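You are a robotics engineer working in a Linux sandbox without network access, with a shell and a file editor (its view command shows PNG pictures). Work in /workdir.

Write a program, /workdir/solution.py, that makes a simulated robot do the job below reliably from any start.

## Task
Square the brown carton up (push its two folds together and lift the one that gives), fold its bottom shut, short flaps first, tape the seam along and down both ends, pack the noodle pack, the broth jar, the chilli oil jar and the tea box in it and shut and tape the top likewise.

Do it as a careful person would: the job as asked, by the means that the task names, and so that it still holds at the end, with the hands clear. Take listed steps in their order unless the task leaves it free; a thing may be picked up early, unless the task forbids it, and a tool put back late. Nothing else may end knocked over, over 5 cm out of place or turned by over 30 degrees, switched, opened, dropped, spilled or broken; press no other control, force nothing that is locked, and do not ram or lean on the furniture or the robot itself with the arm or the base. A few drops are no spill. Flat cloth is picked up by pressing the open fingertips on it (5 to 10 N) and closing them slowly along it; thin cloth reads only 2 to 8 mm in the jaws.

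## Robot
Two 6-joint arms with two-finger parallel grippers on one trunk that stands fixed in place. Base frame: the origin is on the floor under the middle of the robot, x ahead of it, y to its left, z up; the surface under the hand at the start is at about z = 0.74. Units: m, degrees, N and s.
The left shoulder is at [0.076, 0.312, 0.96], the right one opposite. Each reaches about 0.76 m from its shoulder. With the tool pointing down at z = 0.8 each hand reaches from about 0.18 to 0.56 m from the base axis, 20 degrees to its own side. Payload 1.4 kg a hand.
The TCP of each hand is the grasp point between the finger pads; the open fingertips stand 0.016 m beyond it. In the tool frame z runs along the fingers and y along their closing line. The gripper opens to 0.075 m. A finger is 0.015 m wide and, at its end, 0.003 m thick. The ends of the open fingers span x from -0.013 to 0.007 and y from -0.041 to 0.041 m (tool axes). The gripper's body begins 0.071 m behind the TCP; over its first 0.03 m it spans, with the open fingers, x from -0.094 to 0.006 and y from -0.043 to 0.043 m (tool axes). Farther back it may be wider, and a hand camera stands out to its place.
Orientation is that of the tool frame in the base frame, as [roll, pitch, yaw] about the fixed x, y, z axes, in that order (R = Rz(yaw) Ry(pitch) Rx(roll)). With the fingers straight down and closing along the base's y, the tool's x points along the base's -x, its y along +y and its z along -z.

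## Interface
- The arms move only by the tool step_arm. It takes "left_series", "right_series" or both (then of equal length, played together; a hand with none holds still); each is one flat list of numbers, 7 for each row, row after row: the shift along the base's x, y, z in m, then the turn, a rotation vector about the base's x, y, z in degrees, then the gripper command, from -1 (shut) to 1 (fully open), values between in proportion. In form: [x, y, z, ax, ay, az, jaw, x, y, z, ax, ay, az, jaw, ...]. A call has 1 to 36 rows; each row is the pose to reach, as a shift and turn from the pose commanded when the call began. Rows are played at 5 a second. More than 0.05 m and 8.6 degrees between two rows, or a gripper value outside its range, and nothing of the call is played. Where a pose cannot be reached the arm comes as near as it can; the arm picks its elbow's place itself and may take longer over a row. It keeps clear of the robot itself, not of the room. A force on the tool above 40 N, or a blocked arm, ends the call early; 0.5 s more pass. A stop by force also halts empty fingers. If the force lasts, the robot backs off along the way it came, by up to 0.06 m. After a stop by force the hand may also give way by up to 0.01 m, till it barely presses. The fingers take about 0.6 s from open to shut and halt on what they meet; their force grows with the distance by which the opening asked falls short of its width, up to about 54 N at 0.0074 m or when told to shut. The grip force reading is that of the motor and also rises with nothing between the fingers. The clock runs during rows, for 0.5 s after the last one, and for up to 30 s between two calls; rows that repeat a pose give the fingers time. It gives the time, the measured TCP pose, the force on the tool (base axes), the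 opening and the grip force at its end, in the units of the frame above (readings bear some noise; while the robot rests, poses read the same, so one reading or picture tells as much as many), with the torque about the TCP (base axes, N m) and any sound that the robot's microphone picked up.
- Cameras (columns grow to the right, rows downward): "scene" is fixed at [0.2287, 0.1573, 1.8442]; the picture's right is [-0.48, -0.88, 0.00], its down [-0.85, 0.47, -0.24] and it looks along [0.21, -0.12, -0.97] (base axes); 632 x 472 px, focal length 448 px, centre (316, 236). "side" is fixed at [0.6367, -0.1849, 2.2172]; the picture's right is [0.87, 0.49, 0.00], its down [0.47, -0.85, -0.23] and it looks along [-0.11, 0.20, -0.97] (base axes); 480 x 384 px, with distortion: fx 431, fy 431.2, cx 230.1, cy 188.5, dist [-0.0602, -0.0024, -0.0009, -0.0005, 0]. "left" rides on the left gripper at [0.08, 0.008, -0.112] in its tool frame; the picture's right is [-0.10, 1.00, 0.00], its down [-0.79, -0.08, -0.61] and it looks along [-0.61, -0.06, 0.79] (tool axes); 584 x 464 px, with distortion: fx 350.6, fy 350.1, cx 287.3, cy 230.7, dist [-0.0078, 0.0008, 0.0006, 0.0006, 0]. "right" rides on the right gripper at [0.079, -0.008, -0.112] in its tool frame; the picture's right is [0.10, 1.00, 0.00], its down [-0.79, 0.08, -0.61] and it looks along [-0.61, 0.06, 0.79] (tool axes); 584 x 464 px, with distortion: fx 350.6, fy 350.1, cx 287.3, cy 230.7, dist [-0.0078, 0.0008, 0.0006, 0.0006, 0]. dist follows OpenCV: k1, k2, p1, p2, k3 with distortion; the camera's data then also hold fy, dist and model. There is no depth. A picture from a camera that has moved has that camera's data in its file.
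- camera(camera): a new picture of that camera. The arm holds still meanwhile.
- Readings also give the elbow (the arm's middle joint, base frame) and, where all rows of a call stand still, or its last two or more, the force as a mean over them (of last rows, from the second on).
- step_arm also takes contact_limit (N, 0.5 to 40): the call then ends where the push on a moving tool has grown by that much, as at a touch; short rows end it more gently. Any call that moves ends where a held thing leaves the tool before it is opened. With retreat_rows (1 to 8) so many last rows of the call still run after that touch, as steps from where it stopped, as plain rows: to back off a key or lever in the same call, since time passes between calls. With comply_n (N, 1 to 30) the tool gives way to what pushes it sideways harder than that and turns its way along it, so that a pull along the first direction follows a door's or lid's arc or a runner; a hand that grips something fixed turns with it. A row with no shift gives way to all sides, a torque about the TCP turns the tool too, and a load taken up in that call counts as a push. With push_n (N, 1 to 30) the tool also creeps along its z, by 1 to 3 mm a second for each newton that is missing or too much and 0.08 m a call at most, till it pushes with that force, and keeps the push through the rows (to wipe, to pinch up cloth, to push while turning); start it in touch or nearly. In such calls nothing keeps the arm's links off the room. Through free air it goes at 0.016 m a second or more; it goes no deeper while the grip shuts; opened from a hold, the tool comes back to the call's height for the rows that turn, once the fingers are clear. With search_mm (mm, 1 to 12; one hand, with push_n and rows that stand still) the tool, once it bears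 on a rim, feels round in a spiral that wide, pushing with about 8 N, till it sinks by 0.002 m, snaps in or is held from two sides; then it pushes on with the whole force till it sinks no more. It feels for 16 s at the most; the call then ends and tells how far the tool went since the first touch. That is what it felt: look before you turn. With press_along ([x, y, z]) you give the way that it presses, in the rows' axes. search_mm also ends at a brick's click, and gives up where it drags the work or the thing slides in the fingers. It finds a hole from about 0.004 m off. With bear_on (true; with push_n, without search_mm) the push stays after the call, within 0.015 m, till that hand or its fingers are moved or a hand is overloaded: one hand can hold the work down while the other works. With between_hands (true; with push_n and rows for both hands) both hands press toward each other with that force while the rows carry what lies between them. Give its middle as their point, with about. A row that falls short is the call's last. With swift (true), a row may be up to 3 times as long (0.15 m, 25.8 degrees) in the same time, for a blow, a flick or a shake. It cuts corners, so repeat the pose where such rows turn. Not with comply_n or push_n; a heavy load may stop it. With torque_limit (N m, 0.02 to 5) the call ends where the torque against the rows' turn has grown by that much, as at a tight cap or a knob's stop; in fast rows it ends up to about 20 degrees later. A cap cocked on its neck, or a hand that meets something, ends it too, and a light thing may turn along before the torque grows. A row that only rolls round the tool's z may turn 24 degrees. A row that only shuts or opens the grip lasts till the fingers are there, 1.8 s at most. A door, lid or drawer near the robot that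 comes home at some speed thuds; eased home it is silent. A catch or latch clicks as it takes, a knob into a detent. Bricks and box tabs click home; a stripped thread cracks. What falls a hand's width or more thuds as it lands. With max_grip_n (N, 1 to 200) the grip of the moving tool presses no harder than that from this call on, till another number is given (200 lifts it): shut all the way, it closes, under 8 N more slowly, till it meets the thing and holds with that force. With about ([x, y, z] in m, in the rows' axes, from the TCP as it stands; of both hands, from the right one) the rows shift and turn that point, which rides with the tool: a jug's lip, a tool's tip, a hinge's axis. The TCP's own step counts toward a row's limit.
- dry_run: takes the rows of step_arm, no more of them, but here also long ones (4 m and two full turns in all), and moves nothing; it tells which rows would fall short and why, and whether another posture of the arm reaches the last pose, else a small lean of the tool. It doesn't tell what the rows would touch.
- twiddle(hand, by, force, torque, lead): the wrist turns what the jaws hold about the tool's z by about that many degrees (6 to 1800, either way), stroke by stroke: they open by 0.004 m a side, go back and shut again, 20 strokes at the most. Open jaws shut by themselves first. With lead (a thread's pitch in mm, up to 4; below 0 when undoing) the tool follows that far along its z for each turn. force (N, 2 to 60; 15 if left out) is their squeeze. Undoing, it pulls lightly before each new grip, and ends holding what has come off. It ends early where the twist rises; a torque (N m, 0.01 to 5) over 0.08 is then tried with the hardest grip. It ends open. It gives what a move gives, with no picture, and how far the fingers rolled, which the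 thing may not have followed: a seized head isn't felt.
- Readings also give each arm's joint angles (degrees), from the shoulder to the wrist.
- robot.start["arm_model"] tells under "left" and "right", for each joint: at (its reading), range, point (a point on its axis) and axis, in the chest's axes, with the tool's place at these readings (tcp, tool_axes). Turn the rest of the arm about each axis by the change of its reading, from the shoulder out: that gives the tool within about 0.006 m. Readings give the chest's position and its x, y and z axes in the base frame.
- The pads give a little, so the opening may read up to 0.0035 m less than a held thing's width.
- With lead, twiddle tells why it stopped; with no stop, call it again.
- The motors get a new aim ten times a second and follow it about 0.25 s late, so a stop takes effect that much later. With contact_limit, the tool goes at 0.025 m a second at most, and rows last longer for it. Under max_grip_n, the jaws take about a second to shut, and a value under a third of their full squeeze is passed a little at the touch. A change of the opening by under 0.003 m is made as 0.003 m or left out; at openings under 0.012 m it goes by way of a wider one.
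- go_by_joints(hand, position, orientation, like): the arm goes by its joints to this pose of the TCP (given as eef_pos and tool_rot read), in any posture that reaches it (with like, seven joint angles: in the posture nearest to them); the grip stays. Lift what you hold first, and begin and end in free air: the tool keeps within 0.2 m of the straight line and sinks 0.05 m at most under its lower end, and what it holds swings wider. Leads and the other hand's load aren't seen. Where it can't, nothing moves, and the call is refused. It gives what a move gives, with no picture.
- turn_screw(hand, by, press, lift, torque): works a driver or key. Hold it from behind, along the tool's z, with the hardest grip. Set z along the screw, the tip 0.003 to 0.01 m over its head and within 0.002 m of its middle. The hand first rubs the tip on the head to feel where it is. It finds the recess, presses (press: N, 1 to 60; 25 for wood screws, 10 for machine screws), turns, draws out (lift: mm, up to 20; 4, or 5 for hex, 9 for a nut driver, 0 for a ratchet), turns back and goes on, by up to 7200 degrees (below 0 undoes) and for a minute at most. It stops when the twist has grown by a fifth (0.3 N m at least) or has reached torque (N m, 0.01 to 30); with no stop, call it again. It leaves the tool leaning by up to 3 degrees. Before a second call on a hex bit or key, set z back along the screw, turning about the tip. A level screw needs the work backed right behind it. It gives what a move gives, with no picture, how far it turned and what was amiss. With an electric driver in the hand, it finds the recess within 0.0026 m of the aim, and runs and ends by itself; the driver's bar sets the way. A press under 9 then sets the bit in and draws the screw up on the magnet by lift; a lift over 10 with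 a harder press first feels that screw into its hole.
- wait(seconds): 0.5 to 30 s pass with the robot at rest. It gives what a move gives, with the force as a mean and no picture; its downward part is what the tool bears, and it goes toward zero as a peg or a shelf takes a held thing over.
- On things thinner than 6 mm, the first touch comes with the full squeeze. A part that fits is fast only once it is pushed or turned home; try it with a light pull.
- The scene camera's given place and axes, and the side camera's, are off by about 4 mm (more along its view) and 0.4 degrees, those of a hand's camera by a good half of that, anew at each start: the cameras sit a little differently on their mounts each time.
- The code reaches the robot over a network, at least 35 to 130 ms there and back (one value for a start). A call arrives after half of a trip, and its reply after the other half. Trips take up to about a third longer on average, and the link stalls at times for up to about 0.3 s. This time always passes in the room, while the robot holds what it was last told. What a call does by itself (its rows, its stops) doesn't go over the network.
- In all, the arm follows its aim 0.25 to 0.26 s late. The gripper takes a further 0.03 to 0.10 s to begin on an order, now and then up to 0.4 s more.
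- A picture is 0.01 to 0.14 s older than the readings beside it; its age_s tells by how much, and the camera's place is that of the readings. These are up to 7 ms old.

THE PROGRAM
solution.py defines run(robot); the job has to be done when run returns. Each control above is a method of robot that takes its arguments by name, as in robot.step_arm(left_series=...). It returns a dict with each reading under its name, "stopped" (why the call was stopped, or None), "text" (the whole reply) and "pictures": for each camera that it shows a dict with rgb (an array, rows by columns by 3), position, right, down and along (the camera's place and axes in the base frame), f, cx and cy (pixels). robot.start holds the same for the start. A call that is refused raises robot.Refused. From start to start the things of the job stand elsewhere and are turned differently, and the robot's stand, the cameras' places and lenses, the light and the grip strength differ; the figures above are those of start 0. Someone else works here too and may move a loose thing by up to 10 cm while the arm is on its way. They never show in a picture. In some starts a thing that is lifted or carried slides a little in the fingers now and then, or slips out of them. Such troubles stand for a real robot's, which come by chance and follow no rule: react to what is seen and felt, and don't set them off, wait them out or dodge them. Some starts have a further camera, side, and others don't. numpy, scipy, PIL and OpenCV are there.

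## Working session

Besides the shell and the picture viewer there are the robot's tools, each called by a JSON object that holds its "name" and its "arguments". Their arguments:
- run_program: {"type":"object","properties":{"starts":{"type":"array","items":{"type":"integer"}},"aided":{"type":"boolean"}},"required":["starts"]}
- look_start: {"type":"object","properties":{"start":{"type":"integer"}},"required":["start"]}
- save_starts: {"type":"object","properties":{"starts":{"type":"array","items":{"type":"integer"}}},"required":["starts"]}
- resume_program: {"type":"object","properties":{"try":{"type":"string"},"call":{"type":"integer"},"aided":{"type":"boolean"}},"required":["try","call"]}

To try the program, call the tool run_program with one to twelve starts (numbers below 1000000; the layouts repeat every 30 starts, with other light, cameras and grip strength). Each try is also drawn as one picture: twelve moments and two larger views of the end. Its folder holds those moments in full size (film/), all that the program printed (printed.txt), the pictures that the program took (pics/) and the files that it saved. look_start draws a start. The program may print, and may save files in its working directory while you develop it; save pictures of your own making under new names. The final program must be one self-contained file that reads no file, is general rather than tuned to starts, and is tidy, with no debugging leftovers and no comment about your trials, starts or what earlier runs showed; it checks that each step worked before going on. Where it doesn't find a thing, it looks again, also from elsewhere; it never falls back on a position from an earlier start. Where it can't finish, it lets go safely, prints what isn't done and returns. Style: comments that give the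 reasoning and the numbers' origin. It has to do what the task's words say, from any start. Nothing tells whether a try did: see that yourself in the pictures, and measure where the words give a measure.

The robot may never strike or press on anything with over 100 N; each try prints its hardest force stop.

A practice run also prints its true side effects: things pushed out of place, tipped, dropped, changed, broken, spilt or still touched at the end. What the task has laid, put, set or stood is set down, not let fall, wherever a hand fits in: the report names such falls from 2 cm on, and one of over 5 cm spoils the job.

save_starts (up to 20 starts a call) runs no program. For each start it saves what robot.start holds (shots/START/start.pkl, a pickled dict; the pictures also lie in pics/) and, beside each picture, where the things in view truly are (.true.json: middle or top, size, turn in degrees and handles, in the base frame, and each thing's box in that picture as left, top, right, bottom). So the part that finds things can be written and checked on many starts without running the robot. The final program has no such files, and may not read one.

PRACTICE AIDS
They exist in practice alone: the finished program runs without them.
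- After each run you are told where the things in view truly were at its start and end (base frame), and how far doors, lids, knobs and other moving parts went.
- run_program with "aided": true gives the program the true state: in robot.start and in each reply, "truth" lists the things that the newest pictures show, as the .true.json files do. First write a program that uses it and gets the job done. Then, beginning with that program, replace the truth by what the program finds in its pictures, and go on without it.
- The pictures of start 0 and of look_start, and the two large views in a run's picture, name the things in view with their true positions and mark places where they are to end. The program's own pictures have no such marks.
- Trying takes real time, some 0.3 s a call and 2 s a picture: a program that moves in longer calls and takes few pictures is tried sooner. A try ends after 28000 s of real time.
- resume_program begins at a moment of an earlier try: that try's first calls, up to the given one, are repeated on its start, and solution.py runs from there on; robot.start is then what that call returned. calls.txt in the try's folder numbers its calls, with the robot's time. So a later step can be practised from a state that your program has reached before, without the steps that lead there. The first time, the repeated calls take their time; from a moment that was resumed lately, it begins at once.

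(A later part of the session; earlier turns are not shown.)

```bash
cd /workdir && ls src dev runs | head -120
```

```text
dev:
fitload.py
g.py
gunview.py
idf.py
idk.py
img
kin.py
lag.py
lay.py
m.py
mont.py
reach_clasp.py
reach_roll.py
reach_tape.py
reach_tape2.py
reach_tape3.py
reach_tape4.py
stub.py
sum.py
sum.txt
ws.py
z.py

runs:
003_start0
004_start0
005_start0
006_start0
007_start0
008_start0
009_start0
010_start0
011_start0
012_start0
013_start0
014_start0
015_start0
016_start0
017_start0
018_start0
019_start0
020_start0
021_start0
022_start0
023_start0
024_start0
025_start0
026_start0
027_start0
028_start0
029_start0
030_start0
031_start0
032_start0
033_start0
034_start0
035_start0
036_start0
037_start0
038_start0
039_start0
040_start0
041_start0
042_start0
043_start0

src:
a_geom.py
b_motion.py
dev.py
e1.py
e2.py
e3.py
e4.py
e5.py
f1.py
kin.py
lib0.py
r1.py
r10.py
r2.py
r3.py
r4.py
r5.py
r6.py
r7.py
r8.py
r9.py
t1.py
t10.py
t11.py
t2.py
t3.py
t4.py
t5.py
t6.py
t7.py
t8.py
t9.py
tl.py
x1.py
x2.py
x3.py
x4.py
```

```bash
cd /workdir && cat src/a_geom.py src/b_motion.py src/dev.py src/tl.py src/f1.py && cat mk
```

```text
import numpy as np
import cv2
from scipy.spatial.transform import Rotation
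from scipy.optimize import least_squares

# ---------------------------------------------------------------- geometry

X, Y, Z = np.eye(3)
SIDE = {'left': 1.0, 'right': -1.0}


def vec(*a):
    return np.array(a, float)


def norm(v):
    return float(np.linalg.norm(v))


def unit(v):
    return np.asarray(v, float) / norm(v)


def turn(v):
    """Rotation matrix of a rotation vector in degrees."""
    return cv2.Rodrigues(np.radians(np.asarray(v, float)))[0]


def turn_of(R):
    """Rotation vector, in degrees, of a rotation matrix."""
    return Rotation.from_matrix(R).as_rotvec(degrees=True)


def Rx(a):
    c, s = np.cos(np.radians(a)), np.sin(np.radians(a))
    return np.array([[1, 0, 0], [0, c, -s], [0, s, c]])


def Ry(a):
    c, s = np.cos(np.radians(a)), np.sin(np.radians(a))
    return np.array([[c, 0, s], [0, 1, 0], [-s, 0, c]])


def Rz(a):
    c, s = np.cos(np.radians(a)), np.sin(np.radians(a))
    return np.array([[c, -s, 0], [s, c, 0], [0, 0, 1]])


def sind(a):
    return np.sin(np.radians(a))


def cosd(a):
    return np.cos(np.radians(a))


def heading(v):
    return float(np.degrees(np.arctan2(v[1], v[0])))


def wrap(a, period=360):
    return (a + period / 2) % period - period / 2


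def tool(fingers, camera):
    """Tool axes with the fingers along one vector and the camera's side toward another."""
    z = unit(fingers)
    x = unit(np.asarray(camera, float) - np.dot(camera, z) * z)
    return np.column_stack([x, np.cross(z, x), z])


DOWN = tool(-Z, -X)

# ---------------------------------------------------------------- the arm

# Link lengths and ranges as robot.start['arm_model'] gives them, without its fixed third joint.
RANGE = vec([-148, 173], [-88, 118], [2, 175], [-88, 88], [2, 178], [-118, 118])
# Paths keep 2 degrees from the joints' ends, and the elbow from stretching out (13.8 degrees).
LIMITS = (np.maximum(RANGE[:, 0] + 2, vec(-180, -180, 24, -180, -180, -180)), RANGE[:, 1] - 2)
UPPER, FORE, FORE_RISE, WRIST = 0.264, 0.245, 0.06, 0.074
HAND = vec(0.044, 0, 0.1663)        # the TCP from the wrist's centre, tool axes
TIP = vec(0, 0, 0.016)              # the fingertips from the TCP
TCP = vec(0, 0, 0)
# The joints act as springs (N m/rad: reported force over the lag behind the command) and
# stick by dry friction (degrees of lag with which a joint comes to rest in free air).
SPRING = vec(80, 80, 80, 10, 10, 10)
STICK = vec(0.3, 1.0, 0.75, 0.65, 0.7, 0.55)


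def mount(side):
    return vec(0.06, 0.3 * SIDE[side], 0.96)


def links(side, q):
    """A point on each joint's axis, the axes, and the TCP's place and axes."""
    s = SIDE[side]
    R = Rz(-s * q[0])
    across = R[:, 1]
    shoulder = mount(side) + 0.02 * R[:, 0]
    R = R @ Ry(q[1])
    elbow = shoulder + UPPER * R[:, 2]
    R = R @ Ry(q[2] - 90)
    wrist = elbow + R @ (FORE, 0, FORE_RISE)
    R = R @ Ry(q[3])
    centre, yaw_axis = wrist + WRIST * R[:, 0], s * R[:, 2]
    R = R @ Rz(s * (q[4] - 90)) @ Rx(-s * q[5]) @ Ry(90)
    points = np.array([mount(side), shoulder, elbow, wrist, centre, centre])
    axes = np.array([-s * Z, across, across, across, yaw_axis, -s * R[:, 2]])
    return points, axes, centre + R @ HAND, R


def fk(side, q):
    return links(side, q)[2:]


def ik(side, p, R):
    """Joint angles for a TCP pose (elbow up), or None beyond the arm's length."""
    s = SIDE[side]
    centre = p - R @ HAND - mount(side)
    swing = heading(centre)
    M = Rz(-swing) @ R @ Ry(-90)
    pitch = np.degrees(np.arctan2(-M[2, 0], M[0, 0]))
    yaw = np.degrees(np.arcsin(np.clip(M[1, 0], -1, 1)))
    roll = np.degrees(np.arctan2(-M[1, 2], M[1, 1]))
    r = np.hypot(centre[0], centre[1]) - 0.02 - WRIST * cosd(pitch)
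    z = centre[2] + WRIST * sind(pitch)
    fore = np.hypot(FORE, FORE_RISE)
    c = (r * r + z * z - UPPER ** 2 - fore ** 2) / (2 * UPPER * fore)
    if abs(c) > 1:
        return None
    bend = np.arccos(c)
    q2 = np.degrees(np.arctan2(r, z) - np.arctan2(fore * np.sin(bend), UPPER + fore * c))
    q3 = np.degrees(bend + np.arctan2(FORE_RISE, FORE))
    return vec(-s * swing, q2, q3, wrap(pitch - q2 - q3 + 90), 90 + s * yaw, -s * roll)


def slack(side, p, R):
    """Degrees that a TCP pose keeps from the joints' ends and from the stretched elbow."""
    q = ik(side, p, R)
    if q is None:
        return -90.0
    return float(min((q - RANGE[:, 0]).min(), (RANGE[:, 1] - q).min(), q[2] - 22))


def jacobian(side, q, point):
    """How a point of the tool moves with each joint (m/rad)."""
    points, axes, p, R = links(side, q)
    return np.cross(axes, p + R @ point - points).T


# ---------------------------------------------------------------- moving


class Stuck(Exception):
    """A step cannot be done."""


class Hand:
    """One arm: where it is meant to be, and what is commanded to get it there.

    The command leads the wanted joint angles by the friction's lag and by the bend that the
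    wanted push needs, so a path is given as places and forces of a point of the tool.
    """

    def __init__(self, rig, side):
        self.rig, self.side = rig, side
        self.jaw = min(1.0, self.width / 0.0375 - 1)
        self.point = TIP
        self.load = (0.0, TCP)      # the weight held, and where in the tool's axes it hangs
        self.adopt()

    def adopt(self):
        """Take the measured pose as the commanded one, as the robot does after a stop."""
        self.cmd = self.tcp
        self.q = ik(self.side, *self.cmd)
        self.lead, self.sag, self.push = np.zeros(6), np.zeros(6), np.zeros(3)

    def droop(self, q):
        """Degrees by which the load bends the joints."""
        return np.degrees(self.load[0] * jacobian(self.side, q, self.load[1])[2] / SPRING)

    @property
    def tcp(self):
        r = self.rig.reading
        R = Rotation.from_euler('xyz', r[self.side + '_tool_rot'], degrees=True).as_matrix()
        return np.array(r[self.side + '_eef_pos'], float), R

    @property
    def at(self):
        """Measured place of the working point."""
        p, R = self.tcp
        return p + R @ self.point

    @property
    def aim(self):
        """Wanted place of the working point."""
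        p, R = fk(self.side, self.q)
        return p + R @ self.point

    @property
    def R(self):
        return fk(self.side, self.q)[1]

    @property
    def width(self):
        return self.rig.reading[self.side + '_width']

    @property
    def force(self):
        """What the working point pushes with, from the joints' bend."""
        q = ik(self.side, *self.tcp)
        torque = SPRING * np.radians(ik(self.side, *self.cmd) - q - self.lead - self.droop(q))
        return np.linalg.lstsq(jacobian(self.side, q, self.point).T, torque, rcond=None)[0]

    def joints(self, p, R):
        """Joint angles that bring the working point to p; at the edge of reach the tool leans."""
        tcp = p - R @ self.point
        q = ik(self.side, tcp, R)
        if q is not None and (LIMITS[0] <= q).all() and (q <= LIMITS[1]).all():
            return q

        def miss(q):
            there, axes = fk(self.side, q)
            return np.r_[5000 * (there + axes @ self.point - p), turn_of(axes @ R.T)]
        first = np.clip(self.q if q is None else q, LIMITS[0] + 0.1, LIMITS[1] - 0.1)
        fit = least_squares(miss, first, bounds=LIMITS, xtol=1e-5)
        if norm(fit.fun) > 40:
            raise Stuck(f'the {self.side} arm does not reach {np.round(p, 3)}')
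        return fit.x

    def path(self, *stops):
        """A function of time giving (joints, push, jaw) along the stops, and its duration."""
        legs, p, R, push, jaw = [], self.aim, self.R, self.push, self.jaw
        for s in stops:
            p1 = p if s.p is None else np.asarray(s.p, float)
            R1 = R if s.R is None else s.R
            push1 = push if s.push is None else np.asarray(s.push, float)
            jaw = jaw if s.jaw is None else s.jaw
            rv = turn_of(R1 @ R.T)
            swing = (self.joints(p, R), self.joints(p1, R1)) if s.by_joints else None
            time = s.time or max(0.2, norm(p1 - p) / s.speed, norm(rv) / s.spin,
                                 norm(push1 - push) / 15)
            legs.append((time, p, p1, R, rv, push, push1, jaw, swing))
            p, R, push = p1, R1, push1

        def sample(t):
            for leg in legs:
                if t <= leg[0] + 1e-6 or leg is legs[-1]:
                    break
                t -= leg[0]
            time, p0, p1, R0, rv, f0, f1, jaw, swing = leg
            k = min(1.0, t / time)
            if swing:
                q = swing[0] + k * (swing[1] - swing[0])
            else:
                q = self.joints(p0 + k * (p1 - p0), turn(k * rv) @ R0)
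            return q, f0 + k * (f1 - f0), jaw
        return sample, sum(leg[0] for leg in legs)

    def command(self, q, push, lead, sag):
        bend = np.degrees(jacobian(self.side, q, self.point).T @ push / SPRING)
        q = np.clip(q + bend + lead + sag, RANGE[:, 0] + 0.7, RANGE[:, 1] - 0.7)
        return fk(self.side, q)

    def rows(self, samples):
        """States (joints, push, jaw, lead, sag, commanded pose) for the samples of a path."""
        out, last, lead = [], self.q, self.lead
        missing = self.sag - self.droop(self.q)         # a new load is taken up over a few rows
        for q, push, jaw in samples:
            lead = np.clip(lead + 4 * (q - last), -np.maximum(STICK, -lead), np.maximum(STICK, lead))
            missing = missing * max(0.0, 1 - 3 / (abs(missing).sum() + 1e-9))
            sag = self.droop(q) + missing
            out.append((q, push, jaw, lead, sag, self.command(q, push, lead, sag)))
            last = q
        return out

    def go(self, *stops, **how):
        return self.rig.go({self: stops}, **how)


class To:
    """A stop on a path; what is left out stays as it was."""

    def __init__(self, p=None, R=None, push=None, jaw=None, speed=0.15, spin=35, time=None,
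                 by_joints=False):
        self.p, self.R, self.push, self.jaw = p, R, push, jaw
        self.speed, self.spin, self.time, self.by_joints = speed, spin, time, by_joints


def opening(width):
    """The jaw command for an opening in m."""
    return float(np.clip(width / 0.0375 - 1, -1, 1))


class Rig:
    """The robot with its two hands."""

    def __init__(self, robot):
        self.robot, self.reading = robot, robot.start
        self.left, self.right = Hand(self, 'left'), Hand(self, 'right')

    def go(self, paths, rest=0.2, **options):
        """Play the hands' paths together; False if the robot stopped them."""
        plans = {h: h.path(*stops) for h, stops in paths.items()}
        duration = max(t for _, t in plans.values())
        count = int(np.ceil(duration * 5 - 1e-6))
        for _ in range(8):
            times = duration * np.arange(1, count + 1) / count
            rows = {h: h.rows([f(t) for t in times]) for h, (f, _) in plans.items()}
            excess = max(self.longest_step(h, r) for h, r in rows.items())
            if excess <= 1:
                break
            count = int(np.ceil(count * min(excess * 1.05, 2)))
        else:
            raise Stuck('a path is too abrupt for the arm')
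        still = int(round(rest * 5))
        return self.play({h: r + r[-1:] * still for h, r in rows.items()}, **options)

    @staticmethod
    def longest_step(hand, rows):
        """The longest step between rows, as a share of what the robot takes (0.05 m, 8.6 degrees)."""
        poses = [hand.cmd] + [r[-1] for r in rows]
        return max(max(norm(b[0] - a[0]) / 0.048, norm(turn_of(b[1] @ a[1].T)) / 8.2)
                   for a, b in zip(poses, poses[1:]))

    def play(self, rows, **options):
        total = len(next(iter(rows.values())))
        first = 0
        while first < total:
            # A call's turns count from its start, so it must not turn by half a circle or more.
            last = min(first + 36, total)
            while any(norm(turn_of(r[i][-1][1] @ h.cmd[1].T)) > 150
                      for h, r in rows.items() for i in range(first, last)):
                last -= 1
            series = {}
            for h, r in rows.items():
                p0, R0 = h.cmd
                series[h.side + '_series'] = [
                    float(x) for _, _, jaw, _, _, (p, R) in r[first:last]
                    for x in (*(p - p0), *turn_of(R @ R0.T), jaw)]
                h.q, h.push, h.jaw, h.lead, h.sag, h.cmd = r[last - 1]
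            self.reading = self.robot.step_arm(**series, **options)
            if self.reading['stopped'] or 'out of reach' in self.reading['text']:
                for h in rows:
                    h.adopt()
                return False
            first = last
        return True

    def settle(self, *hands, within=0.002, tries=3):
        """In free air: nudge each joint that friction left short until the point is in place."""
        for _ in range(tries):
            rows = {}
            for h in hands:
                if norm(h.at - h.aim) > within:
                    miss = h.q - ik(h.side, *h.tcp)
                    same_way = miss * h.lead > 0
                    lead = np.where(same_way, h.lead + miss, np.sign(miss) * STICK * 0.9)
                    lead = np.clip(np.where(abs(miss) > 0.12, lead, h.lead), -3, 3)
                    rows[h] = [(h.q, h.push, h.jaw, lead, h.sag, h.command(h.q, h.push, lead, h.sag))] * 2
            if not rows or not self.play(rows):
                return

    def picture(self, camera):
        return self.robot.camera(camera=camera)['pictures'][camera]


# ---- development only
import pickle, sys, os
np.set_printoptions(precision=4, suppress=True, linewidth=200)
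QUIET=['sound', 'heard', 'microphone', 'out of reach']
class Spy:
    """Logs every call; counts calls so that checkpoints can be resumed."""
    def __init__(s, robot, n0=0):
        s._r = robot; s.start = robot.start; s.Refused = robot.Refused; s.n = n0; s.log = []; s.truth = robot.start.get('truth', []); s.clock = 0
    def __getattr__(s, name):
        f = getattr(s._r, name)
        def call(**k):
            r = f(**k); s.n += 1; s.truth = r.get('truth', []); s.clock = r.get('clock', s.clock)
            if r['stopped']: print(f'  ({s.n}) STOP', r['stopped'][:150])
            for line in r['text'].split('\n'):
                if any(w in line for w in QUIET): print(f'  ({s.n})', line.replace('approached as far as the arm can','')[:170])
            e = {a: b for a, b in r.items() if a not in ('pictures',)}
            if name == 'camera':
                p = r['pictures'][k['camera']]
                cv2.imwrite(f"c{s.n:04d}_{k['camera']}.jpg", p['rgb'][:, :, ::-1], [1, 97])
                e['cam'] = {a: b for a, b in p.items() if a != 'rgb'}
            s.log.append((s.n, name, k, e))
            return r
        return call
    def dump(s):
        pickle.dump(s.log, open('log.pkl', 'wb'))
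def hand_state(rig):
    return {h.side: {k: v for k, v in h.__dict__.items() if k != 'rig'} for h in (rig.left, rig.right)}
def checkpoint(rig, name, extra=None):
    pickle.dump((rig.robot.n, hand_state(rig), extra, {k: v for k, v in rig.reading.items() if k not in ('pictures', 'truth', 'text')}), open(f'ck_{name}.pkl', 'wb'))
    print(f'== checkpoint {name} call {rig.robot.n} t={rig.robot.clock:.0f}')
def begin(robot):
    ck = pickle.loads(bytes.fromhex(RESUME)) if 'RESUME' in globals() else None
    spy = Spy(robot, ck[0] if ck else 0)
    if ck and len(ck) > 3: spy.start = {**ck[3], **spy.start}
    rig = Rig(spy)
    if ck:
        for h in (rig.left, rig.right): h.__dict__.update(ck[1][h.side])
    return rig, (ck[2] if ck else None)
def truth(rig, cam='scene'):
    if cam: rig.picture(cam)
    return {t['name'].replace('brown carton ', ''): t for t in rig.robot.truth}
def angles(t):
    return ' '.join(f"{''.join(w[0] for w in k.split())}={v['now']:.0f}" for k, v in sorted(t.items()) if 'now' in v) + ' | ' + \
        ' '.join(f"{k[:6]}:{v.get('centre', v.get('top'))},{v.get('yaw')},{v.get('tilt')}" for k, v in t.items() if k in ('inside', 'brown carton'))
def show(rig, tag, *hands):
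    o = f'({rig.robot.n}) {tag}'
    for h in hands or (rig.left, rig.right):
        o += f" |{h.side[0]} {np.round(h.at, 3)} e{np.round((h.at - h.aim) * 1000).astype(int)} F{np.round(h.force, 1)}"
        if h.width > 0.001 and h.jaw < opening(h.width) - 0.03: o += f' w{h.width}'
    print(o)
def run(robot):
    rig, extra = begin(robot)
    try: main(rig, extra)
    except Exception as e:
        import traceback; print(''.join(traceback.format_exception(e)[-4:])[-700:])
    finally: rig.robot.dump(); slacks()
def wall(rig):
    t=truth(rig,None)
    for k,v in t.items():
        if 'wall' in k: return round(180-v['now'],1) if 'back' in k else v['now']
def frame(rig):
    i=truth(rig,None)['inside']; u=Rz(i['yaw'])@X; v=np.cross(Z,u); return np.array(i['top'])*[1,1,0]+0.039*v,u,v
def lookat(side,eye,target,near=None):
    """tool pose (TCP) whose camera is at eye and sees target in the upper middle; best slack"""
    cam=vec(.08,.008*SIDE[side],-.112); ax=unit(vec(-.61*.6,0,.79)); best=None
    a=unit(target-eye); F0=tool(ax,X)
    for r in range(0,360,10):
        F=tool(a,turn(r*a)@np.cross(a,vec(.01,1,.02))); Rt=F@F0.T; p=eye-Rt@cam; s=slack(side,p,Rt)
        if best is None or s>best[0]: best=(s,p,Rt)
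    return best
KNOWN={}
def T_(rig,cam=None):
    KNOWN.update(truth(rig,cam)); return KNOWN
def st(rig,tag='',cam=None):
    t=truth(rig,cam); KNOWN.update(t)
    o=' '.join(f"{''.join(w[0] for w in k.split())}={v['now']:.0f}" for k,v in sorted(t.items()) if 'now' in v and (abs(v['now'])>2.5) and k not in('back wall',))
    w=[v for k,v in t.items() if k in('left wall','right wall')]
    ax=np.array(w[0]['axis']) if w else None
    P={k[0]:np.array(v['pivot']) for k,v in t.items() if k.endswith('bottom flap') or k.endswith('top flap') and False}
    print(f"   {tag} {o} | up {ax} "+' '.join(f'{k}{np.round(p,3)}' for k,p in sorted(P.items())))
def boxpose(rig,end='bottom'):
    """centre of the hinge rectangle at the given end (z = long flaps' hinge), and direction right wall -> left wall"""
    t=truth(rig,None); P={k.split()[0]:np.array(v['pivot']) for k,v in t.items() if k.endswith(end+' flap')}
    A={k.split()[0]:np.array(v['axis']) for k,v in t.items() if k.endswith(end+' flap')}
    if 'left' in P and 'right' in P: C=(P['left']+P['right'])/2+.004*Z; a=unit((P['left']-P['right'])*[1,1,0])
    else:
        C=(P['front']+P['back'])/2; a=unit(A['front']*[1,1,0]); a=a*np.sign(a[1])
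    return C,a

SLACK=[]
_j=Hand.joints
def _joints(self,p,R):
    SLACK.append((round(slack(self.side,p-R@self.point,R)),self.side[0],self.rig.robot.n)); return _j(self,p,R)
Hand.joints=_joints
def slacks(lim=12):
    o={}
    for s,h,n in SLACK:
        if s<lim: o[(n,h)]=min(s,o.get((n,h),99))
    print('slack',' '.join(f'{n}{h}:{s}' for (n,h),s in o.items()))
ROLLER=vec(.141,-.05,0); GRIP=vec(-.05,-.0174,.004)
def lean(out,lam,cam=None,extra=0*Z):
    return tool(-Z-np.tan(np.radians(lam))*out-extra,out if cam is None else cam)
def gun_axes(d,phi):
    gx=-Z*cosd(phi)-d*sind(phi); gz=np.cross(Z,d); return np.column_stack([gx,np.cross(gz,gx),gz])
def gun(rig):
    g=T_(rig)['red tape gun']; return np.array(g['centre']),g['yaw'],g['tilt']
def ang(rig):
    t=truth(rig,None); return ' '.join(f"{''.join(w[0] for w in k.split())}={v['now']:.0f}" for k,v in sorted(t.items()) if 'now' in v and ('bottom' in k and 'left' not in k and 'right' not in k))
def box(rig):
    t=truth(rig,None); i=t.get('inside'); b=t.get('brown carton')
    return f"box {i and i['top']} {i and i['yaw']} tilt {b and b['tilt']} {ang(rig)}"
def gunerr(rig,T):
    R=rig.right; p,A=R.tcp; G=A@T.T; c=p-G@GRIP; t=truth(rig,None).get('red tape gun')
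    return '' if t is None else f"gun err {np.round((np.array(t['centre'])-c)*1000).astype(int)} yaw {t['yaw']} vs {heading(G[:,0]):.0f} tilt {t['tilt']} vs {np.degrees(np.arccos(G[2,2])):.0f}"
def clasp(h,rho,tau=55):
    dn=Ry(rho)@-Z
    return tool(-sind(tau)*SIDE[h.side]*Y+cosd(tau)*dn,-dn)
def roll(rig,c0,c1,top,r0,first,F=5):
    H=(rig.left,rig.right); out={h:SIDE[h.side]*Y for h in H}
    rig.go({h:[To(c0+out[h]*.17+.06*Z,clasp(h,r0),jaw=opening(.055),by_joints=True),To(c0+out[h]*.15)] for h in H}); rig.settle(*H)
    rig.go({h:[To(c0+out[h]*.113,speed=.04),To(push=-F*out[h])] for h in H},rest=.6); show(rig,'clasp'); truth(rig); print(box(rig))
    for k,z in ((0,(top+c0[2])/2),(.33,top),(.66,top),(1,c1[2]+.012)):
        c=c0+(c1-c0)*k; c[2]=z
        rig.go({h:[To(c+out[h]*.113,clasp(h,r0+90*k),push=-F*out[h],speed=.08,spin=20)] for h in H},rest=0); print(k,box(rig))
    rig.go({h:[To(c1+out[h]*.113-.008*Z,speed=.03)] for h in H},rest=.4); show(rig,'down'); truth(rig); print(box(rig))
    rig.go({h:[To(push=0*Z),To(c1+out[h]*.15,speed=.04)] for h in H})
def main(rig, extra):
    L,R=H=rig.left,rig.right; C,d,T=extra; n=np.cross(d,Z)
    G=Rz(-95); p=vec(.31,-.41,.773); R.point=TCP
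    R.go(To(p+.12*Z,G@T,by_joints=True),To(p+.02*Z),To(p,speed=.04),rest=.2); show(rig,'park',R); R.load=(0,TCP); R.go(To(jaw=1),rest=.8); R.go(To(p+.1*Z)); R.point=TIP; L.point=TIP
    c=C*[1,1,0]+.865*Z
    def spot(h,a,gap=0):
        d=Rz(a)@X*SIDE[h.side]; return c+d*(.116+gap)+np.cross(d,Z)*.05
    ori=lambda h:tool(-Z+.35*unit((c-mount(h.side))*[1,1,0]),mount(h.side)-c)
    a0=heading(d)
    rig.go({h:[To(spot(h,a0,.03)+.1*Z,ori(h),jaw=-1,by_joints=True),To(spot(h,a0,.03))] for h in H}); rig.settle(*H)
    rig.go({h:[To(spot(h,a),speed=.05) for a in np.linspace(a0,90,6)] for h in H},rest=.4); show(rig,'turned'); truth(rig); print(box(rig))
    rig.go({h:[To(spot(h,90,.05))] for h in H})
    checkpoint(rig,'turned',(c,T))
    roll(rig,c*[1,1,0]+.852*Z,vec(.40,0,.812),.895,-60,1)
    roll(rig,vec(.39,0,.812),vec(.335,0,.80),.85,-55,0)
    rig.go({h:[To(vec(.3,.33*SIDE[h.side],1.0),Ry(-15)@DOWN,by_joints=True)] for h in H})
    truth(rig); print(box(rig)); st(rig); checkpoint(rig,'upright',T)
#!/usr/bin/env python3
# mk experiment.py [run_prefix checkpoint]  -> solution.py (library + dev helpers + experiment)
import sys,glob,pickle
parts=sorted(glob.glob('/workdir/src/[a-z]_*.py'))+['/workdir/src/dev.py']+['/workdir/src/'+f for f in sys.argv[1].split(',')]
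s=''.join(open(f).read() for f in parts)
if len(sys.argv)>2:
    d=glob.glob(f'/workdir/runs/{sys.argv[2]}*')[0]; b=open(f'{d}/ck_{sys.argv[3]}.pkl','rb').read()
    s+=f'\nRESUME="{b.hex()}"\n# FROM {d} {pickle.loads(b)[0]}\n'; print('resume',d.split('/')[-1],pickle.loads(b)[0])
compile(s,'solution.py','exec'); open('/workdir/solution.py','w').write(s)
```

```bash
cd /workdir && ./mk tl.py,f1.py 043 cut && python3 dev/stub.py | tail -1
```

```text
resume 043_start0 211
slack 214r:-90
```

{"name": "resume_program", "arguments": {"try": "runs/043_start0", "call": 211, "aided": true}}

```text
start 0: the program ran to its end; ended at 490 s after 37 calls; force stops 0; side effects: none; picture: runs/044_start0/film.png
truly, at the start (base frame, m): brown carton middle [0.494, 0.032, 0.742], turned -79.0 degrees; noodle pack middle [0.526, 0.315, 0.761], turned 98.0 degrees; brown carton inside top [0.455, 0.024, 0.813], turned -79.0 degrees; broth jar middle [0.611, -0.252, 0.773], turned -84.0 degrees; chilli oil jar middle [0.682, -0.185, 0.769], turned -12.0 degrees; tea box middle [0.739, 0.296, 0.77], turned -172.0 degrees; red tape gun middle [0.588, -0.437, 0.769], turned -8.0 degrees; brown carton right bottom flap middle [0.453, -0.16, 0.744], turned to -0.0 degrees (shut 90.0, open 0.0); brown carton back bottom flap middle [0.441, -0.121, 0.751], turned to 0.0 degrees (shut 90.0, open 0.0)
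truly, at the end (base frame, m): brown carton middle [0.414, -0.008, 0.856], turned -87.0 degrees; noodle pack middle [0.526, 0.315, 0.761], turned 98.0 degrees; brown carton inside top [0.486, -0.004, 0.896], turned -87.0 degrees; broth jar middle [0.611, -0.252, 0.773], turned -84.0 degrees; chilli oil jar middle [0.682, -0.185, 0.769], turned -12.0 degrees; tea box middle [0.739, 0.296, 0.77], turned -172.0 degrees; red tape gun middle [0.317, -0.46, 0.769], turned -97.0 degrees; brown carton right wall middle [0.492, -0.119, 0.856], turned to 87.3 degrees (shut 90.0, open 0.0); brown carton left wall middle [0.481, 0.104, 0.856], turned to 87.3 degrees (shut 90.0, open 0.0); brown carton right bottom flap middle [0.492, -0.083, 0.897], turned to 92.1 degrees (shut 90.0, open 0.0); brown carton left bottom flap middle [0.481, 0.069, 0.896], turned to 93.7 degrees (shut 90.0, open 0.0); brown carton right top flap middle [0.492, -0.118, 0.779], turned to 1.4 degrees (shut 90.0, open 0.0); brown carton left top flap middle [0.481, 0.104, 0.779], turned to 1.4 degrees (shut 90.0, open 0.0); brown carton front bottom flap middle [0.45, -0.006, 0.902], turned to 90.4 degrees (shut 90.0, open 0.0); brown carton back bottom flap middle [0.522, -0.009, 0.902], turned to 90.4 degrees (shut 90.0, open 0.0); brown carton front top flap middle [0.414, -0.008, 0.775], turned to -1.3 degrees (shut 90.0, open 0.0)
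truly, parts that move: brown carton right bottom flap turns from 90 (shut) to 0 (open) degrees: -0 at the start, -0 to 92.4 on the way, 92.1 at the end; brown carton back bottom flap turns from 90 (shut) to 0 (open) degrees: 0 at the start, 0 to 90.4 on the way, 90.4 at the end; brown carton left bottom flap turns from 90 (shut) to 0 (open) degrees: 94.1 at the start, 93.7 to 94.6 on the way, 93.7 at the end; brown carton front bottom flap turns from 90 (shut) to 0 (open) degrees: 90.5 at the start, 90.4 to 90.5 on the way, 90.4 at the end; brown carton left wall turns from 90 (shut) to 0 (open) degrees: 87.3 at the start, 87.3 to 87.4 on the way, 87.3 at the end; brown carton back wall turns from 90 (shut) to 0 (open) degrees: 92.7 at the start, 92.7 to 92.7 on the way, 92.7 at the end; brown carton left top flap turns from 90 (shut) to 0 (open) degrees: -0.3 at the start, -0.3 to 3.3 on the way, 1.4 at the end; brown carton right wall turns from 90 (shut) to 0 (open) degrees: 87.3 at the start, 87.3 to 87.3 on the way, 87.3 at the end
(212) park |r [ 0.308 -0.411  0.775] e[-2 -1  2] F[ 1.3 -1.  -2.8] w0.0218
(219) turned |l [0.536 0.065 0.869] e[2 2 4] F[ 0.7 -0.8 -1.2] |r [ 0.431 -0.173  0.866] e[-3 -4  1] F[ 1.   0.7 -1.1]
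box [0.494, -0.053, 0.896] -96.0 tilt 90 bbf=90 fbf=90
== checkpoint turned call 221 t=441
(226) clasp |l [0.486 0.06  0.852] e[2 0 0] F[-1.2 -4.1  0.7] |r [ 0.484 -0.167  0.85 ] e[ 0 -1 -2] F[0.3 5.4 0.1]
box [0.484, -0.052, 0.896] -91.0 tilt 90 bbf=90 fbf=90
0 box [0.497, -0.051, 0.91] -93.0 tilt 96 bbf=90 fbf=90
0.33 box [0.486, -0.035, 0.899] -89.0 tilt 90 bbf=90 fbf=90
0.66 box [0.476, -0.022, 0.896] -89.0 tilt 90 bbf=90 fbf=90
1 box [0.482, 0.001, 0.896] -87.0 tilt 90 bbf=90 fbf=90
(232) down |l [0.404 0.114 0.809] e[4 1 5] F[ 0.6 -7.3 -1.3] |r [ 0.402 -0.11   0.809] e[2 3 5] F[ 0.7  5.  -1. ]
box [0.482, 0.002, 0.896] -87.0 tilt 90 bbf=90 fbf=90
(238) clasp |l [0.382 0.107 0.809] e[-8 -6 -3] F[ 0.5 -1.2  2.5] |r [ 0.377 -0.104  0.812] e[-13   9   0] F[ 3.8  1.2 -0.2]
box [0.484, -0.002, 0.896] -87.0 tilt 90 bbf=90 fbf=90
0 box [0.485, -0.003, 0.896] -87.0 tilt 90 bbf=90 fbf=90
0.33 box [0.486, -0.004, 0.896] -87.0 tilt 90 bbf=90 fbf=90
0.66 box [0.486, -0.004, 0.896] -87.0 tilt 90 bbf=90 fbf=90
1 box [0.486, -0.004, 0.896] -87.0 tilt 90 bbf=90 fbf=90
(244) down |l [0.337 0.106 0.801] e[ 2 -7  9] F[-0.4  0.1 -2.2] |r [ 0.336 -0.106  0.801] e[1 7 9] F[ 0.2  0.8 -2.1]
box [0.486, -0.004, 0.896] -87.0 tilt 90 bbf=90 fbf=90
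box [0.486, -0.004, 0.896] -87.0 tilt 90 bbf=90 fbf=90
    bbf=90 fbf=90 lbf=94 lw=87 rbf=92 rw=87 | up [0. 0. 1.] b[ 0.558 -0.007  0.902] f[ 0.414 -0.008  0.902] l[0.481 0.104 0.898] r[ 0.492 -0.119  0.898]
== checkpoint upright call 248 t=490
slack 214r:-90
```

View /workdir/runs/044_start0/film.png

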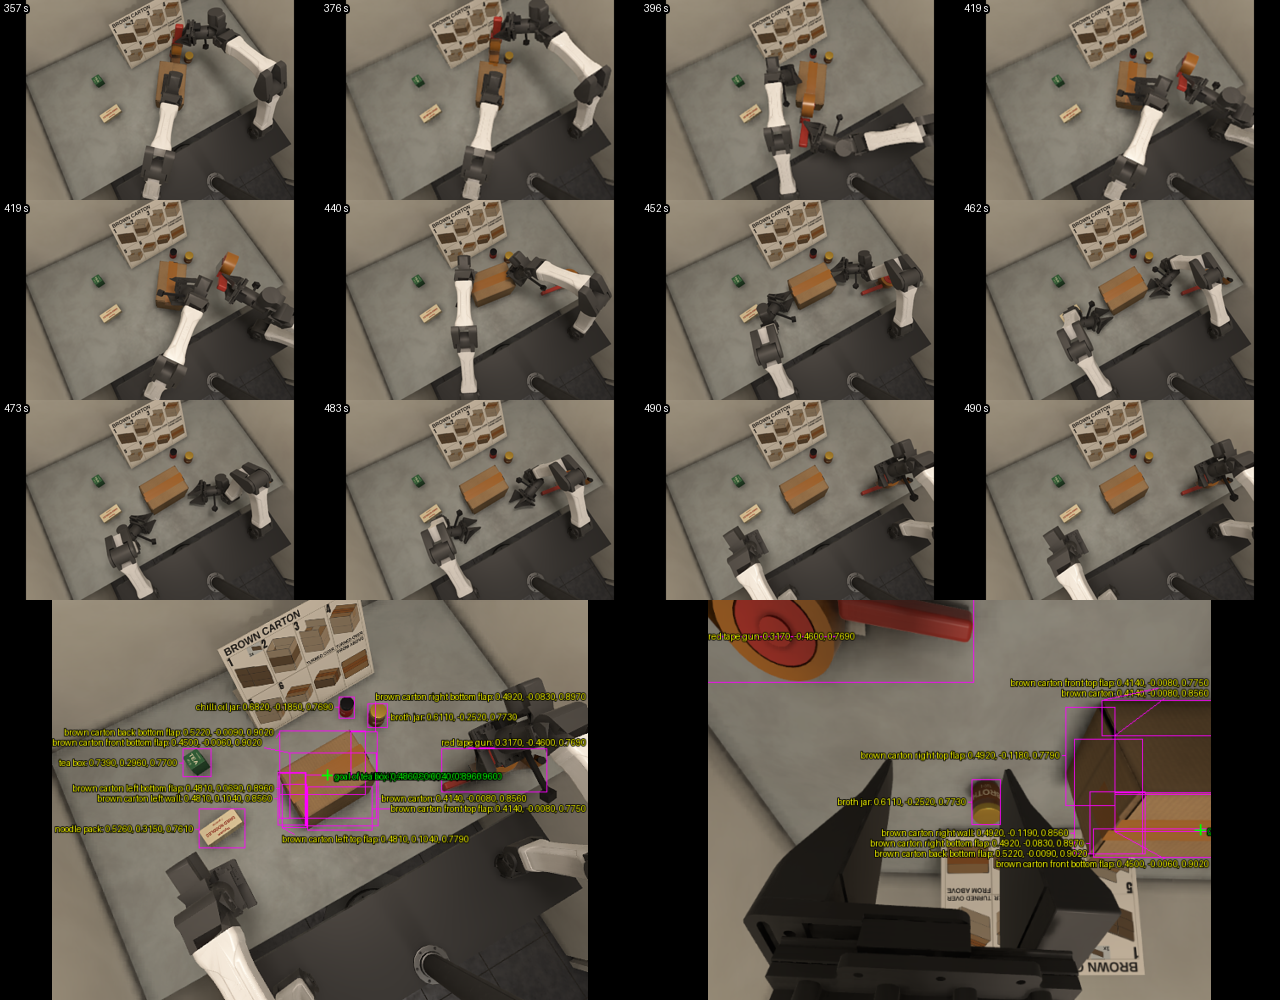

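```bash
cd /workdir && ls runs/044_start0 runs/044_start0/pics | head -50; cat dev/m.py
```

```text
runs/044_start0:
c0220_scene.jpg
c0227_scene.jpg
c0233_scene.jpg
c0239_scene.jpg
c0245_scene.jpg
c0248_scene.jpg
calls.txt
ck_turned.pkl
ck_upright.pkl
film
film.png
log.pkl
pics
printed.txt
solution.py

runs/044_start0/pics:
265_scene.json
265_scene.png
274_scene.json
274_scene.png
281_scene.json
281_scene.png
287_scene.json
287_scene.png
293_scene.json
293_scene.png
299_scene.json
299_scene.png
302_scene.json
302_scene.png
#!/usr/bin/env python3
# montage: m.py cols scale files...
import sys,cv2,numpy as np,os
c=int(sys.argv[1]); sc=float(sys.argv[2]); ims=[]
for f in sys.argv[3:]:
    im=cv2.imread(f); 
    W,H=int(632*sc),int(472*sc)
    k=min(W/im.shape[1],H/im.shape[0])
    im=cv2.resize(im,None,fx=k,fy=k,interpolation=cv2.INTER_CUBIC if k>1 else cv2.INTER_AREA)
    o=np.zeros((H,W,3),np.uint8); o[:im.shape[0],:im.shape[1]]=im[:H,:W]
    cv2.putText(o,os.path.basename(f)[:-4],(4,16),0,0.55,(0,255,0),1); ims.append(o)
while len(ims)%c: ims.append(ims[0]*0)
cv2.imwrite('/workdir/dev/img/m.png',np.vstack([np.hstack(ims[i:i+c]) for i in range(0,len(ims),c)]))
```

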